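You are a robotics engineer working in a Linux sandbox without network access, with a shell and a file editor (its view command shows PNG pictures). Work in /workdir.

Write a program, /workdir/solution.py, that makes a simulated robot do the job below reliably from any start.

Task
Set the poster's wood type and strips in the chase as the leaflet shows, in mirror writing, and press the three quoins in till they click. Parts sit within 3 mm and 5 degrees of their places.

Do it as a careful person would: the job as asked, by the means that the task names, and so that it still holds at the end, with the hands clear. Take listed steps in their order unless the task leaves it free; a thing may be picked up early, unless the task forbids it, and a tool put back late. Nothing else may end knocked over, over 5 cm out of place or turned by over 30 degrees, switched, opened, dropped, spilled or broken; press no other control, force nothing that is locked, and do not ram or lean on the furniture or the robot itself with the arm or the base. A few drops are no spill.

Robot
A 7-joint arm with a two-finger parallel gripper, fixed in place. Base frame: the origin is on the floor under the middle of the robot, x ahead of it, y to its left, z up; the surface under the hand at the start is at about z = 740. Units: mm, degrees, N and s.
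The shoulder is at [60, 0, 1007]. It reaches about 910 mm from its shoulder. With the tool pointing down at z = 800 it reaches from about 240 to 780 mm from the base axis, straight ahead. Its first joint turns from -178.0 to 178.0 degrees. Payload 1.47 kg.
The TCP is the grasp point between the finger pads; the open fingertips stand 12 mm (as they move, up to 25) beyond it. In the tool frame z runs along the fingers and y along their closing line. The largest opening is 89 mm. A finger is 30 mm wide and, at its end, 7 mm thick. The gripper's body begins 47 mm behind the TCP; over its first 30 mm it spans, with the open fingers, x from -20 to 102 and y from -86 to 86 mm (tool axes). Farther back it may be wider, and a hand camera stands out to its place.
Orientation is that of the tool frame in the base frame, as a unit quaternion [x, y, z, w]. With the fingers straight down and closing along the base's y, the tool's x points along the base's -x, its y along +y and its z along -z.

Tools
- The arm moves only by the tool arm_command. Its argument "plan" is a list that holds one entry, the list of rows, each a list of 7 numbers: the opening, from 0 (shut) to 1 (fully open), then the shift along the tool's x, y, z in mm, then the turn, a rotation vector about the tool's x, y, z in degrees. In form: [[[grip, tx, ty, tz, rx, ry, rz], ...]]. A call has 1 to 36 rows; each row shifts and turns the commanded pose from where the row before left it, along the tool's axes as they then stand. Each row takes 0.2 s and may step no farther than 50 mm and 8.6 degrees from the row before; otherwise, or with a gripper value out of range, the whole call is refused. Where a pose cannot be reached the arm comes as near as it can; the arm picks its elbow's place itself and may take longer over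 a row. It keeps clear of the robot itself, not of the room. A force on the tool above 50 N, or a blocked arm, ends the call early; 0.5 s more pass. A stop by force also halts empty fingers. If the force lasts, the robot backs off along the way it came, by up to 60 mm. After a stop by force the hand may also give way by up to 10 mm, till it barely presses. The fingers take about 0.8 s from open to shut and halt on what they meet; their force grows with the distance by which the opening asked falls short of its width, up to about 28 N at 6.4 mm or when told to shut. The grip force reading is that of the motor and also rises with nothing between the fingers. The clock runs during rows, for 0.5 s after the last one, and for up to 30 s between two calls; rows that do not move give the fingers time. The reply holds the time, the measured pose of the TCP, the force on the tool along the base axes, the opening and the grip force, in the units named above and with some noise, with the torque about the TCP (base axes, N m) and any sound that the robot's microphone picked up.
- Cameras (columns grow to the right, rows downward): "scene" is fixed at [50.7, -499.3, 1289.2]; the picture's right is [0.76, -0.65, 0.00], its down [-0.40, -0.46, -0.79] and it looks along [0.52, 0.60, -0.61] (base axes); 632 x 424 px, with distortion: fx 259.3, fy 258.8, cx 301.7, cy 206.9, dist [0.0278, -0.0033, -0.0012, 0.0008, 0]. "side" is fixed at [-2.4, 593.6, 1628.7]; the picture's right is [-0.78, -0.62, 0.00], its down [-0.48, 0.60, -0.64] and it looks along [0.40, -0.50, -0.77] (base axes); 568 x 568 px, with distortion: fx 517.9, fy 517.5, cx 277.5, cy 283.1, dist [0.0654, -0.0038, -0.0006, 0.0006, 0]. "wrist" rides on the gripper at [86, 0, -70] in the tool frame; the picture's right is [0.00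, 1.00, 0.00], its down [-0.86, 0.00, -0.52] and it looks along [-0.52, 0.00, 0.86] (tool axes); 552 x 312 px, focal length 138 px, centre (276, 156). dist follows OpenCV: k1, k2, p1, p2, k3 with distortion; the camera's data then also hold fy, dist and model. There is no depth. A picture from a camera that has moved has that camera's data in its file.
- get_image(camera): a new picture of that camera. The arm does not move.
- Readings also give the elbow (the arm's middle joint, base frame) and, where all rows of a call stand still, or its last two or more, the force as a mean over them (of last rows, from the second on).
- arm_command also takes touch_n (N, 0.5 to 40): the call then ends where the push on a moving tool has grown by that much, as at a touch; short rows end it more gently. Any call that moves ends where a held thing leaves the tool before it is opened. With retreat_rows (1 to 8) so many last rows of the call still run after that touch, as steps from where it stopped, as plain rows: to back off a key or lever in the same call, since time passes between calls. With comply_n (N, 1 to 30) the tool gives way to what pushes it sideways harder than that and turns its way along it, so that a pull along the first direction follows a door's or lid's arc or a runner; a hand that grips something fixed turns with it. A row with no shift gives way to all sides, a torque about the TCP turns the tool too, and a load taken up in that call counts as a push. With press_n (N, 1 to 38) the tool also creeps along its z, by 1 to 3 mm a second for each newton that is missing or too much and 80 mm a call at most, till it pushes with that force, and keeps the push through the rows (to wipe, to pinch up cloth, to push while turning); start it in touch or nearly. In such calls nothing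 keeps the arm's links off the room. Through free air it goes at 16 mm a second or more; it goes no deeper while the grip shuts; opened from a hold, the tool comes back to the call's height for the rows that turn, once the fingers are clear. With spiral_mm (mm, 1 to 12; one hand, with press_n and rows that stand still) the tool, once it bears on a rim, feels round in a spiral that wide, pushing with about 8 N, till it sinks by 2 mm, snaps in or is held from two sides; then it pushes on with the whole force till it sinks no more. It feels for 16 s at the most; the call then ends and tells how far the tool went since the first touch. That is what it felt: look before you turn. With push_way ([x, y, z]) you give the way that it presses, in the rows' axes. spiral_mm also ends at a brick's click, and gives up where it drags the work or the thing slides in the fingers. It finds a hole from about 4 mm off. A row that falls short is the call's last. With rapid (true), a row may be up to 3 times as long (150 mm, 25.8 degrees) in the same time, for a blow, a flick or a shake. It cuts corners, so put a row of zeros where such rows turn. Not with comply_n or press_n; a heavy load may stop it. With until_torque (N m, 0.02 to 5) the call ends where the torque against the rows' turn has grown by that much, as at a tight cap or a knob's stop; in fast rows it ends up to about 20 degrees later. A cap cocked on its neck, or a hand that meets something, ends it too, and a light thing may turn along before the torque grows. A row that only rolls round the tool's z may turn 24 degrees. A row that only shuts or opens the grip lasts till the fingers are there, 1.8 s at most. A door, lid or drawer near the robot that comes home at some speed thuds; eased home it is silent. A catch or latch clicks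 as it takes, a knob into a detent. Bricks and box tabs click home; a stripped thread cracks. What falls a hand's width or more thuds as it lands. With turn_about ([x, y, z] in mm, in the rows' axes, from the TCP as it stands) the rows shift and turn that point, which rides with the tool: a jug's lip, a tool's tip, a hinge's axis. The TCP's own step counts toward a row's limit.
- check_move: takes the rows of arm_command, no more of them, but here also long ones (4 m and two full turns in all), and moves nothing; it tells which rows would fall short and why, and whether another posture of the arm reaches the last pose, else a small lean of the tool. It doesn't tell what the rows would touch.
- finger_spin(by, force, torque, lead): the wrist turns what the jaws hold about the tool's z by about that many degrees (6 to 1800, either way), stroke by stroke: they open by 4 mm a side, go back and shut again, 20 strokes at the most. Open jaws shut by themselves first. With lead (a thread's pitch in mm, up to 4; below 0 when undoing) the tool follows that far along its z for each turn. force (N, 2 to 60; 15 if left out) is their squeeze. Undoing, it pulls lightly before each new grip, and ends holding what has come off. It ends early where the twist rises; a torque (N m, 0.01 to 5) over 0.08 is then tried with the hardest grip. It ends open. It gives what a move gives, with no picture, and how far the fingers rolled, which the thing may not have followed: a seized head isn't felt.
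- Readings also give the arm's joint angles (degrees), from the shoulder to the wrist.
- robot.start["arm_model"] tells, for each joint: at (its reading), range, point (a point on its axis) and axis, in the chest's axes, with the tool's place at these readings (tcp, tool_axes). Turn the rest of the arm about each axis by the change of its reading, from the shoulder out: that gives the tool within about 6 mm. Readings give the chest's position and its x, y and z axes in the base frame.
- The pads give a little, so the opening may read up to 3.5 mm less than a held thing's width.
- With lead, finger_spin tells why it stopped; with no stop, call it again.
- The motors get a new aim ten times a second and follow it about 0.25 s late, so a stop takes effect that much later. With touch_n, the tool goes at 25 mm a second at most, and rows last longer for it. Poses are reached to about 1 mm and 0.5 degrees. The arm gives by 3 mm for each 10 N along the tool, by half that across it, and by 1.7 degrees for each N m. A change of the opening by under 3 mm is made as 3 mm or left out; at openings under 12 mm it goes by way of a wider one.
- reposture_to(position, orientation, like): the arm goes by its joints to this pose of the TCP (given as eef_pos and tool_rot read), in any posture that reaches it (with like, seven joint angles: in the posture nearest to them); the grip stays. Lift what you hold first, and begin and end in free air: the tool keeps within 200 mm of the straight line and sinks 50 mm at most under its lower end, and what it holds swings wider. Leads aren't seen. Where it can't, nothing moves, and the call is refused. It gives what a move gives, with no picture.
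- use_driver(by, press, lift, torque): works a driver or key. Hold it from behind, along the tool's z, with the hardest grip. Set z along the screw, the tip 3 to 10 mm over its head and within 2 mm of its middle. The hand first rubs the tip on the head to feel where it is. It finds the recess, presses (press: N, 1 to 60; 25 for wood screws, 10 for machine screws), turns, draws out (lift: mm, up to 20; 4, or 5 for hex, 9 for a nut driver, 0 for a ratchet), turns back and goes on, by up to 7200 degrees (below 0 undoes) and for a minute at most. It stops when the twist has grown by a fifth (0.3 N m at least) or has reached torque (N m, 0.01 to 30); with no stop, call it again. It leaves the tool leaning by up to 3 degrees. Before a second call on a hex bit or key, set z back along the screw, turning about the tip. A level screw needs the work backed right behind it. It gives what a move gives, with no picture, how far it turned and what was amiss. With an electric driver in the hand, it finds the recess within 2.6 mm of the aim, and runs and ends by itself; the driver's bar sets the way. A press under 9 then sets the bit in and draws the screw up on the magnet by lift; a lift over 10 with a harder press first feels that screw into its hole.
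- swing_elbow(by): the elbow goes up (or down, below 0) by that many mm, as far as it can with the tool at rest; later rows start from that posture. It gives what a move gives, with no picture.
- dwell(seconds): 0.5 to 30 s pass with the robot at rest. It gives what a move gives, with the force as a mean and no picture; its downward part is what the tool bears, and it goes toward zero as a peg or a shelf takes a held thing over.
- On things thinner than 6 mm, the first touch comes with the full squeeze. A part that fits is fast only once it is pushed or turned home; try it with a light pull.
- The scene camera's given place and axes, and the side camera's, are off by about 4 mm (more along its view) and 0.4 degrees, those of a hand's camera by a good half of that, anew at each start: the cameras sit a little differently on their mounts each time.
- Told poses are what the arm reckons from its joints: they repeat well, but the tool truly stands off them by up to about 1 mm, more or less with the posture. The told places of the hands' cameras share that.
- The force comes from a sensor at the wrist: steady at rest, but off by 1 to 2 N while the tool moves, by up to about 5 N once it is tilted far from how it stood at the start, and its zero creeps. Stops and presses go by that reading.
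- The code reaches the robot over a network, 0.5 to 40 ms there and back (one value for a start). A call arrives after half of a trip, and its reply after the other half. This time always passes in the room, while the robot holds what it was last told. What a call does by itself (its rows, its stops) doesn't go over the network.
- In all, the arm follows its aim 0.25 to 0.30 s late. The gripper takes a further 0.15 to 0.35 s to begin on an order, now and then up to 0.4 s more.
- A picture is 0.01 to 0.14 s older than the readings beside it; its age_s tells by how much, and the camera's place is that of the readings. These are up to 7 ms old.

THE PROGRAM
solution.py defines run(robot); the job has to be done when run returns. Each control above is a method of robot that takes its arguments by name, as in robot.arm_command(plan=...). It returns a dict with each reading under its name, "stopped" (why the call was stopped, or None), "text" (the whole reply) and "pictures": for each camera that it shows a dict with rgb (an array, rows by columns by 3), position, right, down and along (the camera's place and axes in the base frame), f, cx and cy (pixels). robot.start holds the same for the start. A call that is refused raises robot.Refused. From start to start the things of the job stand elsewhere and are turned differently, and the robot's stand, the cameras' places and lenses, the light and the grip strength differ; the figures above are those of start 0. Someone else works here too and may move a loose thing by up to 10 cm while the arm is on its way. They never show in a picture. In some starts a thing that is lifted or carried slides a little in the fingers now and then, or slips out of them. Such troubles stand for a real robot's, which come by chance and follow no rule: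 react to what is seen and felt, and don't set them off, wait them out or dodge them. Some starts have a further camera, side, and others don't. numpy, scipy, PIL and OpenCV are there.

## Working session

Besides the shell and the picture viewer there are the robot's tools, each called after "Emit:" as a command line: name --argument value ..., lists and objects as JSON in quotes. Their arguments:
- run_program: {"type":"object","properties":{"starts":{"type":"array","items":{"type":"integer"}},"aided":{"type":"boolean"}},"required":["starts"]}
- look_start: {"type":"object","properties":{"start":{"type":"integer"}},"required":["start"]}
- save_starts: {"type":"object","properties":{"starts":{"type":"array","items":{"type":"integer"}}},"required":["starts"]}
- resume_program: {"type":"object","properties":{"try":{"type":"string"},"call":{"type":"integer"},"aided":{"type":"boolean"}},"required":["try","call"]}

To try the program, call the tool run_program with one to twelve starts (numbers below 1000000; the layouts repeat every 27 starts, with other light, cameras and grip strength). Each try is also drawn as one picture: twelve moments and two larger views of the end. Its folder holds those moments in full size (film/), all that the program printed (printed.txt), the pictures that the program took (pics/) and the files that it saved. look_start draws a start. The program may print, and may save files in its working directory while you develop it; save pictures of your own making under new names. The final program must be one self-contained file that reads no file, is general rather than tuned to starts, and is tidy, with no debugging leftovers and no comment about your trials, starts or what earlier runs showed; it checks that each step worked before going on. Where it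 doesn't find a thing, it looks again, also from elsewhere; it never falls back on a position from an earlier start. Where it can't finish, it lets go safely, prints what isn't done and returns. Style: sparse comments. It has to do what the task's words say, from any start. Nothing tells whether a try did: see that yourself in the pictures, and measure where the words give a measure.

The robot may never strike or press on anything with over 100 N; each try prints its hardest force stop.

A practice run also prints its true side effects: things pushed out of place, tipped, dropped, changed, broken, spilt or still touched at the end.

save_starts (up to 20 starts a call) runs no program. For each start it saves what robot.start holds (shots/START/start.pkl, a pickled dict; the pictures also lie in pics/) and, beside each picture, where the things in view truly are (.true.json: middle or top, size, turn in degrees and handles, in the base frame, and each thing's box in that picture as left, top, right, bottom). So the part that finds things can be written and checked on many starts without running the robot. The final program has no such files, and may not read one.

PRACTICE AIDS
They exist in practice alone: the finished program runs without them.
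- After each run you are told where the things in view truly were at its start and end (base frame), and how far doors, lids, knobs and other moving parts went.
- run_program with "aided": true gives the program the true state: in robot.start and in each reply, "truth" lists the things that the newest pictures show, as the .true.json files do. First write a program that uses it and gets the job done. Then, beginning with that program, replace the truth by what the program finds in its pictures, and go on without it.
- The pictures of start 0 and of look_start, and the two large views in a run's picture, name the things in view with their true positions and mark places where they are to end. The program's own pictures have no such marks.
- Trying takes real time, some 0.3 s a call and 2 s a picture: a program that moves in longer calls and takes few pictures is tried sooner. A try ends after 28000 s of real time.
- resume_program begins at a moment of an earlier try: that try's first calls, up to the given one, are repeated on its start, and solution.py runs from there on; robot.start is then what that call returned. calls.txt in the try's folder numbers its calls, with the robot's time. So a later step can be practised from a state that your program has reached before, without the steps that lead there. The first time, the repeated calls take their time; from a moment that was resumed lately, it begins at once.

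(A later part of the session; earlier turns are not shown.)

Emit:
run_program --starts '[2025,2033,2036,2037,2038,2039,2040,2041,2042,2043,2044,2045]' --aided true

```text
start 2025: the program ran to its end; ended at 977 s after 631 calls; force stops 0; side effects: none; picture: runs/044_start2025/film.png
truly, at the start (base frame, mm): poster chase middle [433.0, 14.0, 750.0], turned 161.0 degrees; poster letter o block middle [569.0, 279.0, 756.0], turned 48.0 degrees; poster letter p block middle [408.0, 326.0, 756.0], turned -90.0 degrees; poster letter e block middle [403.0, 252.0, 756.0], turned 85.0 degrees; poster letter n block middle [346.0, 429.0, 756.0], turned -35.0 degrees; hare cut block middle [487.0, 396.0, 756.0], turned -96.0 degrees; poster letter s block middle [414.0, 417.0, 756.0], turned 158.0 degrees; poster letter t block middle [338.0, 347.0, 756.0], turned 96.0 degrees; poster letter u block middle [482.0, 321.0, 756.0], turned -97.0 degrees; poster letter d block middle [477.0, 247.0, 756.0], turned -90.0 degrees; poster letter i block middle [329.0, 231.0, 756.0], turned 178.0 degrees; poster letter o block middle [668.0, 294.0, 752.0], turned -7.0 degrees; long furniture strip middle [686.0, -318.0, 748.0], turned 90.0 degrees; long furniture strip middle [419.0, -299.0, 752.0], turned -96.0 degrees; dark furniture strip middle [544.0, -315.0, 752.0], turned -98.0 degrees; dark furniture strip middle [371.0, -293.0, 752.0], turned -98.0 degrees
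truly, at the end (base frame, mm): poster chase middle [434.0, 14.0, 750.0], turned 161.0 degrees; poster letter o block middle [369.0, -7.0, 757.0], turned -19.0 degrees; poster letter p block middle [398.0, -17.0, 757.0], turned 161.0 degrees; poster letter e block middle [423.0, -25.0, 757.0], turned 161.0 degrees; poster letter n block middle [449.0, -34.0, 757.0], turned 161.0 degrees; hare cut block middle [485.0, -47.0, 757.0], turned 161.0 degrees; poster letter s block middle [383.0, 41.0, 757.0], turned 161.0 degrees; poster letter t block middle [410.0, 32.0, 757.0], turned 161.0 degrees; poster letter u block middle [437.0, 23.0, 757.0], turned 161.0 degrees; poster letter d block middle [465.0, 13.0, 757.0], turned 161.0 degrees; poster letter i block middle [486.0, 6.0, 757.0], turned 161.0 degrees; poster letter o block middle [508.0, -2.0, 757.0], turned -19.0 degrees; long furniture strip middle [460.0, 58.0, 753.0], turned 161.0 degrees; long furniture strip middle [421.0, -56.0, 753.0], turned -19.0 degrees; dark furniture strip middle [356.0, 31.0, 753.0], turned 71.0 degrees; dark furniture strip middle [525.0, -27.0, 753.0], turned 71.0 degrees
The forme is set and the three quoins have clicked.
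15 u v yaw tilt z min [-0.2 -1.4 -0.1  0.   0. ] max [ 1.8  0.3 -0.1  0.   0. ]
done 20 clicks 3 cpu 52 {'POSTURE': 3, 'NUDGE': 2, 'STOP': 1, 'SLIP': 1, 'LOST': 1, 'SEARCH': 1}

start 2033: the program ran to its end; ended at 1055 s after 658 calls; force stops 0; side effects: none; picture: runs/044_start2033/film.png
truly, at the start (base frame, mm): poster chase middle [479.0, 89.0, 750.0], turned -92.0 degrees; poster letter o block middle [582.0, 264.0, 756.0], turned 176.0 degrees; poster letter p block middle [582.0, 463.0, 756.0], turned -137.0 degrees; poster letter e block middle [390.0, 321.0, 756.0], turned -87.0 degrees; poster letter n block middle [320.0, 438.0, 756.0], turned -166.0 degrees; hare cut block middle [492.0, 440.0, 756.0], turned -93.0 degrees; poster letter s block middle [418.0, 440.0, 756.0], turned -88.0 degrees; poster letter t block middle [388.0, 373.0, 756.0], turned 44.0 degrees; poster letter u block middle [492.0, 365.0, 756.0], turned -93.0 degrees; poster letter d block middle [513.0, 305.0, 756.0], turned 145.0 degrees; poster letter i block middle [317.0, 277.0, 756.0], turned -96.0 degrees; poster letter o block middle [719.0, 367.0, 752.0], turned 86.0 degrees; long furniture strip middle [602.0, -242.0, 752.0], turned -89.0 degrees; long furniture strip middle [428.0, -242.0, 752.0], turned -89.0 degrees; dark furniture strip middle [554.0, -242.0, 752.0], turned -91.0 degrees; dark furniture strip middle [380.0, -242.0, 752.0], turned -91.0 degrees
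truly, at the end (base frame, mm): poster chase middle [479.0, 89.0, 750.0], turned -92.0 degrees; poster letter o block middle [517.0, 33.0, 757.0], turned -92.0 degrees; poster letter p block middle [519.0, 64.0, 757.0], turned -92.0 degrees; poster letter e block middle [520.0, 90.0, 757.0], turned -92.0 degrees; poster letter n block middle [521.0, 118.0, 757.0], turned -92.0 degrees; hare cut block middle [523.0, 156.0, 757.0], turned -92.0 degrees; poster letter s block middle [467.0, 33.0, 757.0], turned -92.0 degrees; poster letter t block middle [469.0, 62.0, 757.0], turned -92.0 degrees; poster letter u block middle [470.0, 90.0, 757.0], turned -92.0 degrees; poster letter d block middle [471.0, 120.0, 757.0], turned -92.0 degrees; poster letter i block middle [472.0, 142.0, 757.0], turned -92.0 degrees; poster letter o block middle [473.0, 165.0, 757.0], turned 88.0 degrees; long furniture strip middle [430.0, 102.0, 753.0], turned 88.0 degrees; long furniture strip middle [550.0, 97.0, 753.0], turned 88.0 degrees; dark furniture strip middle [493.0, 189.0, 753.0], turned -2.0 degrees; dark furniture strip middle [485.0, 10.0, 753.0], turned -2.0 degrees
The forme is set and the three quoins have clicked.
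15 u v yaw tilt z min [-1.  -1.   0.5  0.   0. ] max [ 1.3  0.3  0.5  0.   0. ]
done 20 clicks 3 cpu 92 {'POSTURE': 3, 'SURVEY': 1, 'NUDGE': 3}

start 2036: the program ran to its end; ended at 1075 s after 668 calls; force stops 0; side effects: none; picture: runs/044_start2036/film.png
truly, at the start (base frame, mm): poster chase middle [435.0, 102.0, 750.0], turned -90.0 degrees; poster letter o block middle [665.0, 460.0, 752.0], turned 117.0 degrees; poster letter p block middle [419.0, 413.0, 756.0], turned -86.0 degrees; poster letter e block middle [419.0, 338.0, 756.0], turned 89.0 degrees; poster letter n block middle [345.0, 488.0, 756.0], turned -94.0 degrees; hare cut block middle [493.0, 488.0, 756.0], turned -93.0 degrees; poster letter s block middle [407.0, 471.0, 756.0], turned -123.0 degrees; poster letter t block middle [345.0, 413.0, 756.0], turned 89.0 degrees; poster letter u block middle [481.0, 397.0, 756.0], turned 132.0 degrees; poster letter d block middle [521.0, 333.0, 756.0], turned -35.0 degrees; poster letter i block middle [345.0, 338.0, 756.0], turned -91.0 degrees; poster letter o block middle [592.0, 389.0, 756.0], turned -160.0 degrees; long furniture strip middle [599.0, -177.0, 752.0], turned -86.0 degrees; long furniture strip middle [425.0, -187.0, 752.0], turned -86.0 degrees; dark furniture strip middle [551.0, -180.0, 752.0], turned -88.0 degrees; dark furniture strip middle [378.0, -190.0, 752.0], turned -88.0 degrees
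truly, at the end (base frame, mm): poster chase middle [436.0, 102.0, 750.0], turned -90.0 degrees; poster letter o block middle [427.0, 177.0, 757.0], turned 90.0 degrees; poster letter p block middle [476.0, 77.0, 757.0], turned -90.0 degrees; poster letter e block middle [476.0, 104.0, 757.0], turned -90.0 degrees; poster letter n block middle [476.0, 132.0, 757.0], turned -90.0 degrees; hare cut block middle [477.0, 170.0, 757.0], turned -90.0 degrees; poster letter s block middle [426.0, 46.0, 757.0], turned -90.0 degrees; poster letter t block middle [426.0, 74.0, 757.0], turned -90.0 degrees; poster letter u block middle [426.0, 102.0, 757.0], turned -90.0 degrees; poster letter d block middle [426.0, 132.0, 757.0], turned -90.0 degrees; poster letter i block middle [427.0, 154.0, 757.0], turned -90.0 degrees; poster letter o block middle [476.0, 47.0, 757.0], turned -90.0 degrees; long furniture strip middle [387.0, 112.0, 753.0], turned 90.0 degrees; long furniture strip middle [506.0, 112.0, 753.0], turned 90.0 degrees; dark furniture strip middle [445.0, 22.0, 753.0], turned 0.0 degrees; dark furniture strip middle [446.0, 202.0, 753.0], turned 0.0 degrees
The forme is set and the three quoins have clicked.
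15 u v yaw tilt z min [ 0.  -1.1  0.4  0.   0. ] max [ 1.2 -0.3  0.4  0.   0. ]
done 20 clicks 3 cpu 55 {'POSTURE': 1, 'LOST': 1, 'SEARCH': 1, 'NUDGE': 6, 'NOISE': 1}

start 2037: the program ran to its end; ended at 969 s after 628 calls; force stops 0; side effects: none; picture: runs/044_start2037/film.png
truly, at the start (base frame, mm): poster chase middle [488.0, 75.0, 750.0], turned 180.0 degrees; poster letter o block middle [567.0, 269.0, 756.0], turned -125.0 degrees; poster letter p block middle [452.0, 444.0, 756.0], turned 123.0 degrees; poster letter e block middle [442.0, 272.0, 756.0], turned 8.0 degrees; poster letter n block middle [354.0, 428.0, 756.0], turned -175.0 degrees; hare cut block middle [530.0, 465.0, 756.0], turned 168.0 degrees; poster letter s block middle [309.0, 432.0, 756.0], turned -180.0 degrees; poster letter t block middle [344.0, 363.0, 756.0], turned 90.0 degrees; poster letter u block middle [488.0, 357.0, 756.0], turned -51.0 degrees; poster letter d block middle [498.0, 269.0, 756.0], turned -119.0 degrees; poster letter i block middle [351.0, 312.0, 756.0], turned -144.0 degrees; poster letter o block middle [550.0, 341.0, 756.0], turned -89.0 degrees; long furniture strip middle [712.0, -323.0, 748.0], turned -70.0 degrees; long furniture strip middle [433.0, -250.0, 752.0], turned 93.0 degrees; dark furniture strip middle [583.0, -230.0, 752.0], turned -102.0 degrees; dark furniture strip middle [375.0, -249.0, 752.0], turned -90.0 degrees
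truly, at the end (base frame, mm): poster chase middle [488.0, 75.0, 750.0], turned 180.0 degrees; poster letter o block middle [564.0, 83.0, 757.0], turned 180.0 degrees; poster letter p block middle [464.0, 34.0, 757.0], turned 180.0 degrees; poster letter e block middle [491.0, 34.0, 757.0], turned 180.0 degrees; poster letter n block middle [519.0, 34.0, 757.0], turned 180.0 degrees; hare cut block middle [557.0, 33.0, 757.0], turned 180.0 degrees; poster letter s block middle [432.0, 84.0, 757.0], turned 180.0 degrees; poster letter t block middle [460.0, 84.0, 757.0], turned 180.0 degrees; poster letter u block middle [489.0, 84.0, 757.0], turned 180.0 degrees; poster letter d block middle [519.0, 84.0, 757.0], turned 180.0 degrees; poster letter i block middle [541.0, 84.0, 757.0], turned 180.0 degrees; poster letter o block middle [433.0, 34.0, 757.0], turned 0.0 degrees; long furniture strip middle [499.0, 123.0, 753.0], turned 180.0 degrees; long furniture strip middle [498.0, 4.0, 753.0], turned 180.0 degrees; dark furniture strip middle [588.0, 65.0, 753.0], turned 90.0 degrees; dark furniture strip middle [409.0, 66.0, 753.0], turned 90.0 degrees
The forme is set and the three quoins have clicked.
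15 u v yaw tilt z min [-0.9 -1.   0.3  0.   0. ] max [ 0.9  0.7  0.3  0.   0. ]
done 20 clicks 3 cpu 52 {'POSTURE': 1, 'NUDGE': 2, 'MISSED': 1, 'LOST': 1, 'SEARCH': 1}

start 2038: the program ran to its end; ended at 1121 s after 684 calls; force stops 0; side effects: none; picture: runs/044_start2038/film.png
truly, at the start (base frame, mm): poster chase middle [360.0, 421.0, 750.0], turned -139.0 degrees; poster letter o block middle [160.0, 718.0, 756.0], turned 111.0 degrees; poster letter p block middle [119.0, 542.0, 756.0], turned -38.0 degrees; poster letter e block middle [175.0, 492.0, 756.0], turned 137.0 degrees; poster letter n block middle [11.0, 510.0, 756.0], turned 132.0 degrees; hare cut block middle [146.0, 631.0, 756.0], turned 154.0 degrees; poster letter s block middle [63.0, 592.0, 756.0], turned -39.0 degrees; poster letter t block middle [70.0, 487.0, 756.0], turned 137.0 degrees; poster letter u block middle [184.0, 573.0, 756.0], turned 148.0 degrees; poster letter d block middle [225.0, 547.0, 756.0], turned -38.0 degrees; poster letter i block middle [104.0, 417.0, 756.0], turned 8.0 degrees; poster letter o block middle [257.0, 811.0, 752.0], turned -151.0 degrees; long furniture strip middle [655.0, 266.0, 752.0], turned -44.0 degrees; long furniture strip middle [532.0, 143.0, 752.0], turned -44.0 degrees; dark furniture strip middle [621.0, 232.0, 752.0], turned -46.0 degrees; dark furniture strip middle [466.0, 142.0, 752.0], turned -47.0 degrees
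truly, at the end (base frame, mm): poster chase middle [360.0, 421.0, 750.0], turned -139.0 degrees; poster letter o block middle [345.0, 355.0, 757.0], turned 41.0 degrees; poster letter p block middle [368.0, 375.0, 757.0], turned -139.0 degrees; poster letter e block middle [388.0, 392.0, 757.0], turned -139.0 degrees; poster letter n block middle [409.0, 411.0, 757.0], turned 41.0 degrees; hare cut block middle [438.0, 436.0, 757.0], turned -139.0 degrees; poster letter s block middle [311.0, 391.0, 757.0], turned -139.0 degrees; poster letter t block middle [333.0, 410.0, 757.0], turned -139.0 degrees; poster letter u block middle [354.0, 429.0, 757.0], turned -139.0 degrees; poster letter d block middle [376.0, 448.0, 757.0], turned -139.0 degrees; poster letter i block middle [393.0, 463.0, 757.0], turned 41.0 degrees; poster letter o block middle [410.0, 478.0, 757.0], turned -139.0 degrees; long furniture strip middle [414.0, 375.0, 753.0], turned 41.0 degrees; long furniture strip middle [335.0, 465.0, 753.0], turned 41.0 degrees; dark furniture strip middle [441.0, 480.0, 753.0], turned 131.0 degrees; dark furniture strip middle [306.0, 362.0, 753.0], turned 131.0 degrees
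The forme is set and the three quoins have clicked.
15 u v yaw tilt z min [-0.1 -1.6 -0.2  0.   0. ] max [ 1.4 -0.2 -0.2  0.   0. ]
done 20 clicks 3 cpu 90 {'POSTURE': 11, 'SURVEY': 1, 'NUDGE': 2}

start 2039: the program ran to its end; ended at 1060 s after 677 calls; force stops 0; side effects: none; picture: runs/044_start2039/film.png
truly, at the start (base frame, mm): poster chase middle [381.0, 439.0, 750.0], turned -45.0 degrees; poster letter o block middle [337.0, 757.0, 752.0], turned -140.0 degrees; poster letter p block middle [114.0, 592.0, 756.0], turned -41.0 degrees; poster letter e block middle [167.0, 539.0, 756.0], turned 134.0 degrees; poster letter n block middle [25.0, 578.0, 756.0], turned -168.0 degrees; hare cut block middle [139.0, 672.0, 756.0], turned 119.0 degrees; poster letter s block middle [60.0, 645.0, 756.0], turned -42.0 degrees; poster letter t block middle [62.0, 539.0, 756.0], turned 134.0 degrees; poster letter u block middle [204.0, 643.0, 756.0], turned -41.0 degrees; poster letter d block middle [219.0, 592.0, 756.0], turned -41.0 degrees; poster letter i block middle [116.0, 472.0, 756.0], turned 133.0 degrees; poster letter o block middle [257.0, 685.0, 756.0], turned 72.0 degrees; long furniture strip middle [700.0, 290.0, 752.0], turned -45.0 degrees; long furniture strip middle [574.0, 170.0, 752.0], turned -45.0 degrees; dark furniture strip middle [665.0, 257.0, 752.0], turned -47.0 degrees; dark furniture strip middle [539.0, 137.0, 752.0], turned -47.0 degrees
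truly, at the end (base frame, mm): poster chase middle [381.0, 440.0, 750.0], turned -45.0 degrees; poster letter o block middle [321.0, 487.0, 757.0], turned -45.0 degrees; poster letter p block middle [427.0, 451.0, 757.0], turned -45.0 degrees; poster letter e block middle [408.0, 470.0, 757.0], turned -45.0 degrees; poster letter n block middle [388.0, 490.0, 757.0], turned 135.0 degrees; hare cut block middle [361.0, 517.0, 757.0], turned -45.0 degrees; poster letter s block middle [414.0, 393.0, 757.0], turned -45.0 degrees; poster letter t block middle [394.0, 413.0, 757.0], turned -45.0 degrees; poster letter u block middle [374.0, 433.0, 757.0], turned -45.0 degrees; poster letter d block middle [353.0, 455.0, 757.0], turned -45.0 degrees; poster letter i block middle [337.0, 470.0, 757.0], turned 135.0 degrees; poster letter o block middle [448.0, 429.0, 757.0], turned 135.0 degrees; long furniture strip middle [423.0, 496.0, 753.0], turned 135.0 degrees; long furniture strip middle [338.0, 412.0, 753.0], turned 135.0 degrees; dark furniture strip middle [318.0, 518.0, 753.0], turned 45.0 degrees; dark furniture strip middle [444.0, 390.0, 753.0], turned 44.0 degrees
The forme is set and the three quoins have clicked.
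15 u v yaw tilt z min [-0.4 -1.7 -0.6  0.   0. ] max [ 1.4 -0.3  0.4  0.   0. ]
done 20 clicks 3 cpu 89 {'SURVEY': 1, 'NUDGE': 4}

start 2040: the program ran to its end; ended at 1146 s after 716 calls; force stops 0; side effects: none; picture: runs/044_start2040/film.png
truly, at the start (base frame, mm): poster chase middle [556.0, 131.0, 750.0], turned -157.0 degrees; poster letter o block middle [675.0, 396.0, 756.0], turned -162.0 degrees; poster letter p block middle [518.0, 415.0, 756.0], turned -86.0 degrees; poster letter e block middle [543.0, 363.0, 756.0], turned 3.0 degrees; poster letter n block middle [498.0, 562.0, 752.0], turned -91.0 degrees; hare cut block middle [575.0, 509.0, 756.0], turned 93.0 degrees; poster letter s block middle [518.0, 490.0, 756.0], turned -88.0 degrees; poster letter t block middle [450.0, 310.0, 756.0], turned 99.0 degrees; poster letter u block middle [458.0, 505.0, 756.0], turned -135.0 degrees; poster letter d block middle [617.0, 345.0, 756.0], turned -172.0 degrees; poster letter i block middle [494.0, 354.0, 756.0], turned -89.0 degrees; poster letter o block middle [676.0, 332.0, 756.0], turned 159.0 degrees; long furniture strip middle [784.0, -219.0, 748.0], turned 84.0 degrees; long furniture strip middle [511.0, -183.0, 752.0], turned -86.0 degrees; dark furniture strip middle [663.0, -207.0, 752.0], turned 77.0 degrees; dark furniture strip middle [470.0, -141.0, 752.0], turned -88.0 degrees
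truly, at the end (base frame, mm): poster chase middle [556.0, 131.0, 750.0], turned -157.0 degrees; poster letter o block middle [622.0, 169.0, 757.0], turned 23.0 degrees; poster letter p block middle [550.0, 83.0, 757.0], turned -157.0 degrees; poster letter e block middle [575.0, 94.0, 757.0], turned -157.0 degrees; poster letter n block middle [601.0, 105.0, 757.0], turned -157.0 degrees; hare cut block middle [636.0, 120.0, 757.0], turned -157.0 degrees; poster letter s block middle [502.0, 117.0, 757.0], turned -157.0 degrees; poster letter t block middle [527.0, 128.0, 757.0], turned -157.0 degrees; poster letter u block middle [553.0, 139.0, 757.0], turned -157.0 degrees; poster letter d block middle [581.0, 151.0, 757.0], turned -157.0 degrees; poster letter i block middle [601.0, 159.0, 757.0], turned -157.0 degrees; poster letter o block middle [523.0, 71.0, 757.0], turned -157.0 degrees; long furniture strip middle [546.0, 180.0, 753.0], turned 23.0 degrees; long furniture strip middle [594.0, 70.0, 753.0], turned 23.0 degrees; dark furniture strip middle [652.0, 162.0, 753.0], turned 113.0 degrees; dark furniture strip middle [487.0, 91.0, 753.0], turned -67.0 degrees
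The forme is set and the three quoins have clicked.
15 u v yaw tilt z min [-0.8 -1.  -0.2  0.   0. ] max [ 0.7  1.2 -0.2 90.   0. ]
done 20 clicks 3 cpu 70 {'POSTURE': 1, 'STOP': 1, 'SLIP': 1, 'LOST': 1, 'SEARCH': 1, 'NUDGE': 2, 'SURVEY': 1}

start 2041: the program ran to its end; ended at 1124 s after 698 calls; force stops 0; side effects: none; picture: runs/044_start2041/film.png
truly, at the start (base frame, mm): poster chase middle [543.0, 55.0, 750.0], turned -165.0 degrees; poster letter o block middle [716.0, 401.0, 752.0], turned 87.0 degrees; poster letter p block middle [468.0, 365.0, 756.0], turned -86.0 degrees; poster letter e block middle [389.0, 282.0, 756.0], turned 86.0 degrees; poster letter n block middle [369.0, 432.0, 756.0], turned -169.0 degrees; hare cut block middle [542.0, 440.0, 756.0], turned -93.0 degrees; poster letter s block middle [442.0, 518.0, 752.0], turned -73.0 degrees; poster letter t block middle [402.0, 361.0, 756.0], turned -167.0 degrees; poster letter u block middle [542.0, 365.0, 756.0], turned -93.0 degrees; poster letter d block middle [545.0, 272.0, 756.0], turned -178.0 degrees; poster letter i block middle [374.0, 505.0, 752.0], turned -82.0 degrees; poster letter o block middle [639.0, 425.0, 756.0], turned 40.0 degrees; long furniture strip middle [650.0, -229.0, 752.0], turned -89.0 degrees; long furniture strip middle [476.0, -230.0, 752.0], turned -89.0 degrees; dark furniture strip middle [602.0, -230.0, 752.0], turned -91.0 degrees; dark furniture strip middle [428.0, -230.0, 752.0], turned -91.0 degrees
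truly, at the end (base frame, mm): poster chase middle [493.0, 78.0, 750.0], turned -165.0 degrees; poster letter o block middle [564.0, 106.0, 757.0], turned -165.0 degrees; poster letter p block middle [479.0, 32.0, 757.0], turned -165.0 degrees; poster letter e block middle [505.0, 39.0, 757.0], turned -165.0 degrees; poster letter n block middle [532.0, 46.0, 757.0], turned -165.0 degrees; hare cut block middle [569.0, 55.0, 757.0], turned -165.0 degrees; poster letter s block middle [436.0, 73.0, 757.0], turned -165.0 degrees; poster letter t block middle [463.0, 80.0, 757.0], turned -165.0 degrees; poster letter u block middle [491.0, 87.0, 757.0], turned -165.0 degrees; poster letter d block middle [520.0, 94.0, 757.0], turned -165.0 degrees; poster letter i block middle [541.0, 100.0, 757.0], turned -165.0 degrees; poster letter o block middle [450.0, 24.0, 757.0], turned 15.0 degrees; long furniture strip middle [490.0, 128.0, 753.0], turned 15.0 degrees; long furniture strip middle [520.0, 12.0, 753.0], turned 15.0 degrees; dark furniture strip middle [592.0, 93.0, 753.0], turned -75.0 degrees; dark furniture strip middle [418.0, 48.0, 753.0], turned -75.0 degrees
The forme is set and the three quoins have clicked.
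15 u v yaw tilt z min [ 0.1 -0.6  0.5  0.   0. ] max [ 1.4  0.6  0.5  0.   0. ]
done 20 clicks 3 cpu 96 {'RECALIBRATE': 1, 'POSTURE': 1, 'SURVEY': 1, 'NUDGE': 4}

start 2042: the program ran to its end; ended at 1016 s after 649 calls; force stops 0; side effects: none; picture: runs/044_start2042/film.png
truly, at the start (base frame, mm): poster chase middle [529.0, 32.0, 750.0], turned -91.0 degrees; poster letter o block middle [764.0, 308.0, 752.0], turned 50.0 degrees; poster letter p block middle [448.0, 302.0, 756.0], turned -141.0 degrees; poster letter e block middle [482.0, 237.0, 756.0], turned -173.0 degrees; poster letter n block middle [375.0, 435.0, 756.0], turned 102.0 degrees; hare cut block middle [519.0, 407.0, 756.0], turned 0.0 degrees; poster letter s block middle [433.0, 434.0, 756.0], turned -175.0 degrees; poster letter t block middle [372.0, 290.0, 756.0], turned -8.0 degrees; poster letter u block middle [542.0, 330.0, 756.0], turned -94.0 degrees; poster letter d block middle [541.0, 255.0, 756.0], turned -87.0 degrees; poster letter i block middle [376.0, 231.0, 756.0], turned -153.0 degrees; poster letter o block middle [645.0, 285.0, 756.0], turned 2.0 degrees; long furniture strip middle [762.0, -311.0, 748.0], turned -93.0 degrees; long furniture strip middle [465.0, -277.0, 752.0], turned -93.0 degrees; dark furniture strip middle [591.0, -286.0, 752.0], turned -95.0 degrees; dark furniture strip middle [417.0, -273.0, 752.0], turned -95.0 degrees
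truly, at the end (base frame, mm): poster chase middle [529.0, 32.0, 750.0], turned -91.0 degrees; poster letter o block middle [521.0, 108.0, 757.0], turned 89.0 degrees; poster letter p block middle [569.0, 7.0, 757.0], turned -91.0 degrees; poster letter e block middle [570.0, 34.0, 757.0], turned -91.0 degrees; poster letter n block middle [570.0, 62.0, 757.0], turned 89.0 degrees; hare cut block middle [571.0, 100.0, 757.0], turned -91.0 degrees; poster letter s block middle [519.0, -24.0, 757.0], turned 89.0 degrees; poster letter t block middle [519.0, 4.0, 757.0], turned -91.0 degrees; poster letter u block middle [520.0, 33.0, 757.0], turned -91.0 degrees; poster letter d block middle [520.0, 63.0, 757.0], turned -91.0 degrees; poster letter i block middle [521.0, 85.0, 757.0], turned -91.0 degrees; poster letter o block middle [569.0, -23.0, 757.0], turned -91.0 degrees; long furniture strip middle [480.0, 43.0, 753.0], turned -91.0 degrees; long furniture strip middle [600.0, 41.0, 753.0], turned 89.0 degrees; dark furniture strip middle [540.0, 132.0, 753.0], turned -1.0 degrees; dark furniture strip middle [537.0, -48.0, 753.0], turned -1.0 degrees
The forme is set and the three quoins have clicked.
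15 u v yaw tilt z min [-0.3 -1.2 -0.1  0.   0. ] max [ 1.2  0.5 -0.1  0.   0. ]
done 20 clicks 3 cpu 54 {'POSTURE': 4, 'SHORT': 1, 'HALTED': 1, 'NUDGE': 2}

start 2043: the program ran to its end; ended at 1039 s after 674 calls; force stops 0; side effects: none; picture: runs/044_start2043/film.png
truly, at the start (base frame, mm): poster chase middle [547.0, 89.0, 750.0], turned 174.0 degrees; poster letter o block middle [602.0, 428.0, 756.0], turned -88.0 degrees; poster letter p block middle [398.0, 320.0, 756.0], turned -17.0 degrees; poster letter e block middle [462.0, 271.0, 756.0], turned 92.0 degrees; poster letter n block middle [378.0, 443.0, 756.0], turned -120.0 degrees; hare cut block middle [517.0, 424.0, 756.0], turned -58.0 degrees; poster letter s block middle [350.0, 324.0, 756.0], turned 3.0 degrees; poster letter t block middle [398.0, 385.0, 756.0], turned 76.0 degrees; poster letter u block middle [532.0, 350.0, 756.0], turned -90.0 degrees; poster letter d block middle [536.0, 275.0, 756.0], turned -84.0 degrees; poster letter i block middle [388.0, 267.0, 756.0], turned -88.0 degrees; poster letter o block middle [717.0, 357.0, 752.0], turned 20.0 degrees; long furniture strip middle [649.0, -242.0, 752.0], turned -91.0 degrees; long furniture strip middle [475.0, -236.0, 752.0], turned -91.0 degrees; dark furniture strip middle [601.0, -240.0, 752.0], turned -93.0 degrees; dark furniture strip middle [427.0, -234.0, 752.0], turned -93.0 degrees
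truly, at the end (base frame, mm): poster chase middle [551.0, 8.0, 750.0], turned 173.0 degrees; poster letter o block middle [492.0, -25.0, 757.0], turned 173.0 degrees; poster letter p block middle [522.0, -29.0, 757.0], turned 173.0 degrees; poster letter e block middle [548.0, -33.0, 757.0], turned 173.0 degrees; poster letter n block middle [576.0, -36.0, 757.0], turned 173.0 degrees; hare cut block middle [614.0, -41.0, 757.0], turned 173.0 degrees; poster letter s block middle [496.0, 25.0, 757.0], turned -7.0 degrees; poster letter t block middle [525.0, 21.0, 757.0], turned 173.0 degrees; poster letter u block middle [553.0, 17.0, 757.0], turned 173.0 degrees; poster letter d block middle [583.0, 13.0, 757.0], turned 173.0 degrees; poster letter i block middle [605.0, 10.0, 757.0], turned 173.0 degrees; poster letter o block middle [627.0, 8.0, 757.0], turned -7.0 degrees; long furniture strip middle [568.0, 56.0, 753.0], turned -7.0 degrees; long furniture strip middle [553.0, -63.0, 753.0], turned -7.0 degrees; dark furniture strip middle [649.0, -14.0, 753.0], turned 83.0 degrees; dark furniture strip middle [471.0, 9.0, 753.0], turned 83.0 degrees
The forme is set and the three quoins have clicked.
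15 u v yaw tilt z min [-0.5 -1.3  0.5  0.   0. ] max [ 1.5  0.1  0.5  0.   0. ]
done 20 clicks 3 cpu 60 {'POSTURE': 1, 'RECALIBRATE': 1, 'STOP': 1, 'SLIP': 1, 'LOST': 1, 'SEARCH': 1, 'NUDGE': 2}

start 2044: the program ran to its end; ended at 1121 s after 701 calls; force stops 0; side effects: none; picture: runs/044_start2044/film.png
truly, at the start (base frame, mm): poster chase middle [535.0, 115.0, 750.0], turned -171.0 degrees; poster letter o block middle [641.0, 396.0, 756.0], turned 60.0 degrees; poster letter p block middle [496.0, 374.0, 756.0], turned 154.0 degrees; poster letter e block middle [472.0, 324.0, 756.0], turned 82.0 degrees; poster letter n block middle [390.0, 486.0, 756.0], turned -90.0 degrees; hare cut block middle [563.0, 464.0, 756.0], turned -99.0 degrees; poster letter s block middle [489.0, 473.0, 756.0], turned -94.0 degrees; poster letter t block middle [420.0, 412.0, 756.0], turned 75.0 degrees; poster letter u block middle [554.0, 390.0, 756.0], turned -100.0 degrees; poster letter d block middle [546.0, 315.0, 756.0], turned -93.0 degrees; poster letter i block middle [399.0, 332.0, 756.0], turned -98.0 degrees; poster letter o block middle [616.0, 329.0, 756.0], turned -15.0 degrees; long furniture strip middle [704.0, -227.0, 748.0], turned 83.0 degrees; long furniture strip middle [477.0, -175.0, 752.0], turned -89.0 degrees; dark furniture strip middle [603.0, -175.0, 752.0], turned -91.0 degrees; dark furniture strip middle [429.0, -175.0, 752.0], turned -91.0 degrees
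truly, at the end (base frame, mm): poster chase middle [535.0, 115.0, 750.0], turned -171.0 degrees; poster letter o block middle [608.0, 135.0, 757.0], turned 9.0 degrees; poster letter p block middle [517.0, 71.0, 757.0], turned -171.0 degrees; poster letter e block middle [544.0, 75.0, 757.0], turned -171.0 degrees; poster letter n block middle [571.0, 79.0, 757.0], turned -171.0 degrees; hare cut block middle [609.0, 85.0, 757.0], turned -171.0 degrees; poster letter s block middle [478.0, 115.0, 757.0], turned -171.0 degrees; poster letter t block middle [506.0, 120.0, 757.0], turned -171.0 degrees; poster letter u block middle [534.0, 124.0, 757.0], turned -171.0 degrees; poster letter d block middle [563.0, 128.0, 757.0], turned -171.0 degrees; poster letter i block middle [585.0, 132.0, 757.0], turned -171.0 degrees; poster letter o block middle [487.0, 66.0, 757.0], turned 9.0 degrees; long furniture strip middle [538.0, 165.0, 753.0], turned -171.0 degrees; long furniture strip middle [556.0, 47.0, 753.0], turned 9.0 degrees; dark furniture strip middle [635.0, 121.0, 753.0], turned 99.0 degrees; dark furniture strip middle [458.0, 94.0, 753.0], turned 99.0 degrees
The forme is set and the three quoins have clicked.
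15 u v yaw tilt z min [-0.5 -1.4  0.3  0.   0. ] max [ 1.1  0.5  0.3  0.   0. ]
done 20 clicks 3 cpu 101 {'POSTURE': 2, 'SURVEY': 2, 'NUDGE': 3, 'TOUCHED': 3, 'LOST': 3, 'SEARCH': 3}

start 2045: the program ran to its end; ended at 1191 s after 732 calls; force stops 0; side effects: none; picture: runs/044_start2045/film.png
truly, at the start (base frame, mm): poster chase middle [446.0, 461.0, 750.0], turned -146.0 degrees; poster letter o block middle [268.0, 766.0, 756.0], turned -53.0 degrees; poster letter p block middle [187.0, 609.0, 756.0], turned 76.0 degrees; poster letter e block middle [245.0, 557.0, 756.0], turned 127.0 degrees; poster letter n block middle [83.0, 646.0, 756.0], turned 174.0 degrees; hare cut block middle [210.0, 720.0, 756.0], turned -54.0 degrees; poster letter s block middle [152.0, 674.0, 756.0], turned -49.0 degrees; poster letter t block middle [140.0, 569.0, 756.0], turned 128.0 degrees; poster letter u block middle [256.0, 661.0, 756.0], turned -55.0 degrees; poster letter d block middle [303.0, 603.0, 756.0], turned -48.0 degrees; poster letter i block middle [198.0, 521.0, 756.0], turned -22.0 degrees; poster letter o block middle [306.0, 688.0, 756.0], turned 42.0 degrees; long furniture strip middle [735.0, 329.0, 752.0], turned -46.0 degrees; long furniture strip middle [608.0, 209.0, 752.0], turned -46.0 degrees; dark furniture strip middle [700.0, 296.0, 752.0], turned -48.0 degrees; dark furniture strip middle [573.0, 176.0, 752.0], turned -48.0 degrees
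truly, at the end (base frame, mm): poster chase middle [446.0, 461.0, 750.0], turned -146.0 degrees; poster letter o block middle [424.0, 396.0, 757.0], turned -146.0 degrees; poster letter p block middle [449.0, 413.0, 757.0], turned -146.0 degrees; poster letter e block middle [471.0, 428.0, 757.0], turned -146.0 degrees; poster letter n block middle [494.0, 444.0, 757.0], turned 34.0 degrees; hare cut block middle [526.0, 466.0, 757.0], turned -146.0 degrees; poster letter s block middle [394.0, 437.0, 757.0], turned -146.0 degrees; poster letter t block middle [417.0, 452.0, 757.0], turned -146.0 degrees; poster letter u block middle [441.0, 468.0, 757.0], turned -146.0 degrees; poster letter d block middle [466.0, 485.0, 757.0], turned -146.0 degrees; poster letter i block middle [484.0, 498.0, 757.0], turned -146.0 degrees; poster letter o block middle [503.0, 511.0, 757.0], turned 34.0 degrees; long furniture strip middle [427.0, 508.0, 753.0], turned 34.0 degrees; long furniture strip middle [494.0, 409.0, 753.0], turned 34.0 degrees; dark furniture strip middle [386.0, 408.0, 753.0], turned 124.0 degrees; dark furniture strip middle [534.0, 510.0, 753.0], turned 124.0 degrees
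The forme is set and the three quoins have clicked.
15 u v yaw tilt z min [-0.2 -1.4 -0.2  0.   0. ] max [ 1.3  0.5 -0.2  0.   0. ]
done 20 clicks 3 cpu 113 {'SURVEY': 2, 'NUDGE': 2}
```

```bash
cd /workdir && cat src/c_parts.py src/e_plan.py
```

```text
CELL = 1.5
STROKE = 6.2
INK, RED, GREEN, DARK = (0, -1, 0.6), (0.5, -1, 0.5), (-0.5, 1, -0.5), (-0.33, -0.33, -0.33)
YELLOW, PALE, BROWN, QUOIN, WARM = (0.2, 0.8, -1), (0, 1, 0), (1.3, -2, 0.1), (-0.8, 1, -0.2), (1, 0, -1)


def oval(x, y, long, short, angle=0, begin=0, end=360):
    rim = unit(np.linspace(begin, end, 25)).T * [long, short]
    return rim @ np.array([unit(angle), unit(angle + 90)]) + [x, y]


def bar(x0, y0, x1, y1):
    ends, side = np.array([[x0, y0], [x1, y1]]), unit(bearing([x1 - x0, y1 - y0]) + 90) * STROKE / 2
    return np.vstack([ends + side, ends[::-1] - side])


def bow(x, y, radius, begin, end):
    radii = np.broadcast_to(radius, 2)
    return np.vstack([oval(x, y, *(radii + STROKE / 2), 0, begin, end), oval(x, y, *(radii - STROKE / 2), 0, end, begin)])


def doubled(*pieces):
    return [*pieces, *(-piece for piece in pieces)]


# The faces as they lie in the chase: mirrored, with +y towards the head.
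FACES = {
    "O": doubled(bow(0, 5.5, 11.4, 0, 180), bar(11.4, -5.6, 11.4, 5.6)),
    "P": [bar(9.4, -20, 9.4, 20), bar(-0.4, 16.9, 9, 16.9), bar(-0.4, -1.3, 9, -1.3), bow(-0.3, 7.8, 9.1, 90, 270)],
    "E": [bar(7.9, -20, 7.9, 20), bar(-11, 16.9, 8, 16.9), bar(-8, 0, 8, 0), bar(-11, -16.9, 8, -16.9)],
    "N": doubled(bar(10.9, -20, 10.9, 20), np.array([[6.9, 20], [14, 20], [3.55, 0], [-3.55, 0]])),
    "S": doubled(bow(0, 8.5, (9.4, 8.4), -77, 150), bar(-0.1, 0, 2.4, 0.4)),
    "T": [bar(-12, 16.9, 12, 16.9), bar(0, -20, 0, 17)],
    "U": [bar(-10.4, -6.6, -10.4, 20), bar(10.4, -6.6, 10.4, 20), bow(0, -6.5, 10.4, 180, 360)],
    "D": [bar(10.4, -20, 10.4, 20), bar(0, 16.9, 10, 16.9), bar(0, -16.9, 10, -16.9), bar(-10.4, -6.5, -10.4, 6.5),
          bow(0.1, 6.4, 10.5, 90, 180), bow(0.1, -6.4, 10.5, 180, 270)],
    "I": [bar(0, -20, 0, 20)],
    "hare": [oval(-2.8, -9.1, 13, 9.4), oval(-17.1, -11, 3, 3), oval(11, 1, 6, 4.8, -20), oval(6.4, -5, 3.4, 13),
             oval(2.2, 11.2, 8, 2.3, 115), oval(8.2, 11.6, 7.3, 2.1, 88), oval(6.2, -17.3, 8, 1.8)],
}


def paint(polygons, half_x, half_y, cell):
    """Share of each cell of a grid that the polygons cover."""
    nx, ny = round(half_x / cell), round(half_y / cell)
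    canvas = np.zeros((4 * (2 * ny + 1), 4 * (2 * nx + 1)), np.uint8)
    for polygon in polygons:
        corners = (polygon / cell + [nx, ny]) * 4 + 1.5
        cv2.fillPoly(canvas, [np.int32(np.round(corners * 16))], 255, shift=4)
    return cv2.resize(canvas, (2 * nx + 1, 2 * ny + 1), interpolation=cv2.INTER_AREA) / np.float32(255)


def contours(polygons):
    found, _ = cv2.findContours(np.uint8(paint(polygons, 25, 25, 0.1) > 0.5), cv2.RETR_LIST, cv2.CHAIN_APPROX_NONE)
    return [cv2.approxPolyDP(c, 1.5, True)[::-1, 0] * 0.1 - 25 for c in found if len(c) > 60]


class Kind:
    """A sort of part. Its frame lies in the middle of its foot; it is gripped across y."""

    def __init__(self, name, size, top, weights, tint, leeway, face=None, period=180):
        self.name, self.size, self.top, self.weights, self.period = name, np.array(size, float), top, weights, period
        self.tint, self.leeway = tint, leeway
        self.is_type = name in FACES
        self.face = FACES[name] if self.is_type else [rectangle(*(face or size[:2]))]
        if self.is_type:
            self.outlines = [Outline(c, top, weights, 1.5, 1.5, 0.7) for c in contours(self.face)]
        else:
            self.outlines = [Outline(self.face[0], top, weights, 1.0 if face else None, 2.0, 1.5)]
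        half = self.size[:2] / 2 + (-0.5 if self.is_type else 5)
        self.template = gaussian_filter(paint(self.face, *half, CELL), 0.6)
        spots = grid([0, 0, top, 0], *half, CELL)
        self.inside, self.outside = (spots[where][::max(where.sum() // 30, 1)] for where in
                                     (self.template > 0.93 * self.template.max(), self.template < 0.1))
        self.turn_step = min(9, 360 / size[0])

    def doubt(self, view, places, lenient):
        """For each place: how far the colours there (green and blue over red) are from the part's."""
        def colour(spots):
            flat = (spots[:, 0] + 1j * spots[:, 1]) * np.exp(1j * np.radians(places[:, 3:]))
            rgb, seen = view.ortho(np.dstack([flat.real, flat.imag, flat.real * 0 + self.top]) + places[:, None, :3])
            return np.median(rgb, 1) + 1, seen.mean(1)

        (inner, _), (outer, seen) = colour(self.inside), colour(self.outside)
        doubt = 1.0 * ((seen < 0.9) | ((inner - outer) @ self.weights < (18 if self.is_type else 6)))
        amiss = 0
        if self.is_type and self.name != "hare":
            # Black ink, with wood on either side.
            sides = np.array([colour(self.outside[side * self.outside[:, 0] > 0])[0] for side in (-1, 1)])
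            doubt += 2 * np.maximum(inner[:, 0] / outer[:, 0] - 0.55, 0)
            doubt += np.maximum(0.5 - (sides @ WARM).min(0) / np.maximum((sides @ WARM).max(0), 1), 0)
            amiss = np.maximum(inner @ WARM / np.maximum(outer @ WARM, 1) - 0.45, 0)
            inner = outer
        amiss += 2 * np.maximum(np.abs(inner[:, 1:] / inner[:, :1] - self.tint) - self.leeway, 0).sum(1)
        washed_out = lenient & (inner[:, 0] > 205) & (inner[:, 2] < 0.88 * inner[:, 0])
        return doubt + np.where(washed_out, np.minimum(amiss, 0.06), amiss)


def letter(name, width, period=360):
    return Kind(name, (width, 42, 21), 23, INK, (0.76, 0.4), (0.08, 0.12), period=period)


KINDS = {kind.name: kind for kind in [
    letter("N", 31, 180), letter("E", 25), letter("P", 28), letter("O", 32, 180), letter("I", 14, 180),
    letter("D", 30), letter("U", 30), letter("T", 27), letter("S", 28, 180),
    Kind("hare", (46, 42, 21), 23, INK, (0.28, 0.22), (0.12, 0.14), period=360),
    Kind("long strip", (162, 17, 16), 16, YELLOW, (0.7, 0.17), (0.06, 0.06)),
    Kind("dark strip", (137, 17, 16), 16, BROWN, (0.56, 0.26), (0.06, 0.09)),
    Kind("reglet", (162, 8, 16), 16, PALE, (0.87, 0.48), (0.08, 0.12)),
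    Kind("rule", (162, 10, 21), 23, RED, (0.37, 0.14), (0.16, 0.15), face=(162, 4.5)),
    Kind("short quoin", (44, 19.5, 21), 21, QUOIN, (2.1, 1.5), (0.8, 0.6)),
    Kind("long quoin", (58, 19.5, 21), 21, QUOIN, (2.1, 1.5), (0.8, 0.6)),
]}


class Part:
    def __init__(self, kind, place, score=0.0):
        self.kind, self.place, self.score = kind, np.array(place, float), score
        self.bumps, self.put_aside = 0, False

    def gap_to(self, points):
        """Level distance from the part's body to points; negative inside."""
        beyond = np.abs(to_local(self.place, points)[..., :2]) - self.kind.size[:2] / 2
        return np.linalg.norm(np.maximum(beyond, 0), axis=-1) + np.minimum(beyond.max(-1), 0)

    def body(self, cell=3.0):
        return grid(self.place, *np.maximum(self.kind.size[:2] / 2 - 2, 0), cell).reshape(-1, 3)

    def corners(self, z=0.0, margin=0.0):
        return to_world(self.place, np.c_[rectangle(*(self.kind.size[:2] + 2 * margin)), np.full(4, z)])

    def ring(self):
        return to_world(self.place, Outline(rectangle(*(self.kind.size[:2] + 16)), 0, None).points)

    def overlaps(self, other):
        if np.linalg.norm(self.place[:2] - other.place[:2]) > 170 or abs(self.place[2] - other.place[2]) > 13:
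            return False
        return max(np.mean(self.gap_to(other.body()) < 0), np.mean(other.gap_to(self.body()) < 0)) > 0.35


def distinct(parts, wanted=None, handicap=0.25):
    """The best of each group of sightings that claim the same spot, and no more of a kind than are wanted.

    The I has a handicap, as it also matches the stems of other letters.
    """
    kept = []
    for part in sorted(parts, key=lambda p: (handicap if p.kind.name == "I" else 0) - p.score):
        room = wanted is None or sum(other.kind is part.kind for other in kept) < wanted.count(part.kind)
        if room and not any(part.overlaps(other) for other in kept):
            kept.append(part)
    return kept


def scan(view, kind, centre, radius, floor, lenient):
    """Sightings of a kind of part within a radius of a point. A lenient scan allows for glare and hard shadows."""
    count = int((radius + kind.size[0] / 2 + 25) / CELL)
    hits = []
    for yaw in np.arange(0, kind.period, kind.turn_step):
        image = view.warp(kind.weights, np.array([*centre, floor + kind.top, yaw]), count, CELL)
        score = cv2.matchTemplate(image, kind.template, cv2.TM_CCOEFF_NORMED)
        rows, columns = np.nonzero((score > 0.5) & (score == cv2.dilate(score, np.ones((9, 9)))))
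        local = (np.c_[columns, rows] - np.array(score.shape[::-1]) // 2) * CELL
        points = to_world([*centre, floor, yaw], np.c_[local, rows * 0])
        hits.append(np.c_[points, rows * 0 + yaw, score[rows, columns]][np.linalg.norm(local, axis=1) < radius])
    hits = np.vstack(hits)
    hits = hits[np.argsort(-hits[:, 4])[:4000]]
    if len(hits):
        hits[:, 4] -= kind.doubt(view, hits[:, :4], lenient)
    hits = hits[hits[:, 4] > (0.7 if kind.is_type else 0.55) - 0.07 * lenient]
    slant = np.linalg.norm(hits[:, :2] - view.position[:2], axis=1) / (view.position[2] - floor)
    hits[:, 4] -= 0.08 * slant ** 2
    return distinct([Part(kind, hit[:4], hit[4]) for hit in hits[np.argsort(-hits[:, 4])[:40]]])


FRAME = np.array([[x, y, 1] for x in np.linspace(-1, 1, 5) for y in np.linspace(-1, 1, 7) if 1 in (abs(x), abs(y))])
WRIST_POINTS = np.array([[*(52 * unit(angle)), z] for z in range(-320, -100, 24) for angle in range(0, 360, 30)])
# A finger's section: distance from its pad, and from its tip.
FINGER = [(0, 0), (7, 0), (0, 9), (7, 9), (14.5, 9), (0, 22), (7, 22), (14.5, 22)]
LEANS = sorted(((pitch, roll) for pitch in range(-15, 51, 5) for roll in range(-12, 13, 4)),
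               key=lambda lean: abs(lean[0]) + 3 * abs(lean[1]))
TILTS = sorted(product(range(-12, 49, 12), range(-48, 49, 12)), key=np.linalg.norm)
# Where to grip, as a share of the part's length, and how much wider than the part to open.
STANCES = [(0, 10), (0, 5), (0.2, 10), (-0.2, 10), (0.2, 5), (-0.2, 5)]
# How far down a part's sides the fingertips reach: deep to carry it, shallow to set it between its neighbours.
DEEP, MEDIUM, SHALLOW = 13.5, 9.0, 4.8
# A narrow strip is slid home by the last bit of its end, with the fingers' middle this far beyond the line of type.
END_HOLD, BEYOND_LINE = 12.0, 20.3
# How far an outer strip lies from its slot when it rests on the lugs, against the wall.
BESIDE_WALL = 21.0
# Heights: of the fingertips over the chase's floor before a part is lowered, and of the TCP over the table on its way.
OVER_FORME, TRAVEL = 45.0, 80.0


def hand_points(opening):
    """Points on the fingers, their knuckles, the gripper's body, the camera and the wrist, in the tool frame."""
    half, knuckle = opening / 2, 76 + opening / 9
    sections = [(0, 15, half + 8, finger_length(opening)), (0, 18, half + 18, 0), (0, 20, half + 32, -24),
                (0, 20, knuckle, -47), (0, 20, knuckle, -72), (0, 38, 58, -80), (-10, 52, 55, -103), (-10, 52, 55, -145),
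                (86, 18, 18, -50), (86, 18, 18, -70), (80, 24, 18, -92), (60, 20, 12, -115)]
    return np.vstack([WRIST_POINTS] + [FRAME * size + [x, 0, 0] for x, *size in sections])


def in_reach(pose):
    if abs(pose[3] - azimuth(pose)) > 167:
        return False
    fingers = attitude(pose).apply([0, 0, 1])
    wrist = pose[:3] - WRIST * fingers - SHOULDER
    along = wrist @ fingers
    across = np.linalg.norm(wrist - along * fingers)
    return np.hypot(across - 76, along) < 641 and across > 200


def leaflet_gap(leaflet, points):
    x, y, z = np.moveaxis(to_local(leaflet, points), -1, 0)
    front = (z * LEAFLET_LEAN - x) / np.hypot(1, LEAFLET_LEAN)
    return np.max([front, np.abs(y) - LEAFLET_WIDTH / 2, z - LEAFLET_HEIGHT, x - 200], 0).min()


def camera_pose(point, heading, pitch):
    """The pose that brings the wrist camera to a point."""
    return make_pose(point - attitude([0, 0, 0, heading, pitch, 0]).apply(CAMERA), heading, pitch)


class Grip:
    """How the fingers stand on a part: turn from its x, shift along the pads, lean, spare opening and depth."""

    def __init__(self, kind, turn, shift=0.0, lean=(0, 0), spare=10.0, depth=SHALLOW):
        self.kind, self.turn, self.shift, self.lean, self.spare = kind, turn, shift, lean, spare
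        self.width = kind.size[0 if abs(wrap(turn, 180)) > 45 else 1]
        self.span = np.abs(unit(turn + 90)) @ kind.size[:2]
        self.opening = self.span + spare
        self.fingers = np.array([[x, side * (self.opening / 2 + y), finger_length(self.opening) - z]
                                 for x in np.linspace(-15, 15, 7) for y, z in FINGER for side in (-1, 1)])
        self.depth = 0.0
        deepest = self.lowest(self.pose(np.zeros(4))) - 1.5
        self.least_depth = min(SHALLOW if lean == (0, 0) and turn % 180 == 0 else 6.5, deepest)
        self.depth = np.clip(depth, self.least_depth, deepest)

    def pose(self, place):
        heading = place[3] + self.turn
        pose = make_pose([*(place[:2] + self.shift * unit(heading)), place[2] + self.kind.size[2] - self.depth],
                         heading, *self.lean)
        pose[:3] -= attitude(pose).apply([0, 0, finger_length(self.width)])
        return pose

    def lowest(self, pose):
        return tool_points(pose, self.fingers)[:, 2].min()

    def has_room(self, place, others):
        points = tool_points(self.pose(place), self.fingers)
        return not any(np.any((other.gap_to(points) < 1.5) & (points[:, 2] < other.place[2] + other.kind.top + 1.5))
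                       for other in others)

    def holds(self, opening):
        return self.width - 4 < opening < self.span + (2.5 if self.lean[1] == 0 else 7)
```

```bash
cd /workdir && cat ev.sh && sh ev.sh 044_start2040 SLIP 8 30 | cut -c1-200
```

```text
# usage: ev.sh run pattern before after
grep -E -B${3:-0} -A${4:-0} "$2" runs/$1/log.txt | cut -c1-190 | sed 's/  */ /g'
[20|62] feel [-0.2 -1.1 0. 1. ] 2
[20|66] feel [ 0.9 -0.4 0.2 1.4] 2
[21|70] set dark strip [ 1.4 -2.2 0.3] 1.00
[21|70] long strip [ 511.3 -182.7 743.6 93.3]
[23|74] seen long strip [ 510.4 -183.2 743.6 93.8] 0.93 1.00 [-0.9 -0.5 0. 0.5]
[23|74] z dark strip -3.10 4 0.92
[23|77] grip 180 0.00 (0, 0) 10 13.50 w 16.80 [ 0.2 -0.2 0.2 0.1 0.1 0.2]
[23|79] STOP stopped in row 6: the held thing left the tool; the commanded pose is now the measured one 0.00
[23|79] SLIP 0.00 [ 530.8 -105.9 819.6 -54.2 0. 0. ]
[23|79] LOST long strip
[24|82] SEARCH 1 [(array([ 783.3, -218.4, 743.6, 84.4]), np.float64(0.96)), (array([ 505.8, -145.3, 743.6, 100. ]), np.float64(0.95))]
[24|82] long strip [ 505.8 -145.3 743.6 100. ]
[26|86] z long strip -7.10 4 1.00
[26|86] seen long strip [ 504.6 -142.9 743.6 101. ] 0.90 0.96 [-1.2 2.4 0. 1. ]
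[26|89] grip 180 32.40 (0, 0) 10 13.50 w 16.00 [ 0.5 0. -0.2 0.3 -0. 0. ]
[27|92] hand [ 0. 1.] -0.90 0.50 16.00
[27|94] stage 0.00 16.00
[27|101] feel [-3.2 -0.8 0.1 0.7] 2
[27|105] feel [-0.1 -1. -0.3 0.8] 2
[28|109] set long strip [ 3. -0.2 -0. ] 1.00
[28|109] hare [ 574.1 508.7 743.6 93.9]
[30|113] z hare -2.40 4 0.95
[30|113] seen hare [ 574.4 509.2 743.6 94.3] 0.89 0.93 [ 0.4 0.6 0. 0.4]
[30|113] rest [ 568. 118.9 743.6 30. ] 0.06
[30|117] grip 90 0.00 (-5, 0) 10 13.50 w 45.60 [ 0. 1.4 2.7 0.3 -0.1 -0.1]
[30|120] down [ 0. 0. 8.2 0. -0. 0. ]
[30|120] rest [ 700. 22.9 743.6 120. ] 0.06
[30|124] down [ 0. 0. 5.8 0. 0. 0. ]
[30|124] rest [ 604. 418.9 743.6 0. ] 0.12
[30|126] down [-0. 0. 10. 0. 0. 0.]
[30|128] down [-0. -0. 9.6 0. 0. -0. ]
[30|130] hare [ 574.4 509.2 743.6 94.3]
[32|135] z hare -2.00 4 0.94
[32|135] seen hare [ 573.5 509.7 743.6 95. ] 0.88 0.93 [-1. 0.4 0. 0.7]
[32|135] rest [ 448. 430.9 743.6 75. ] 0.15
[32|138] RIM 1.23
[32|140] grip 90 0.00 (-5, 0) 10 13.50 w 45.60 [-0.1 1. 2.5 0.2 -0. 0.1]
[32|144] down [ 0. 0. 0.3 0. 0. 0. ]
[32|146] hare [ 448. 430.9 743.6 75. ]
```

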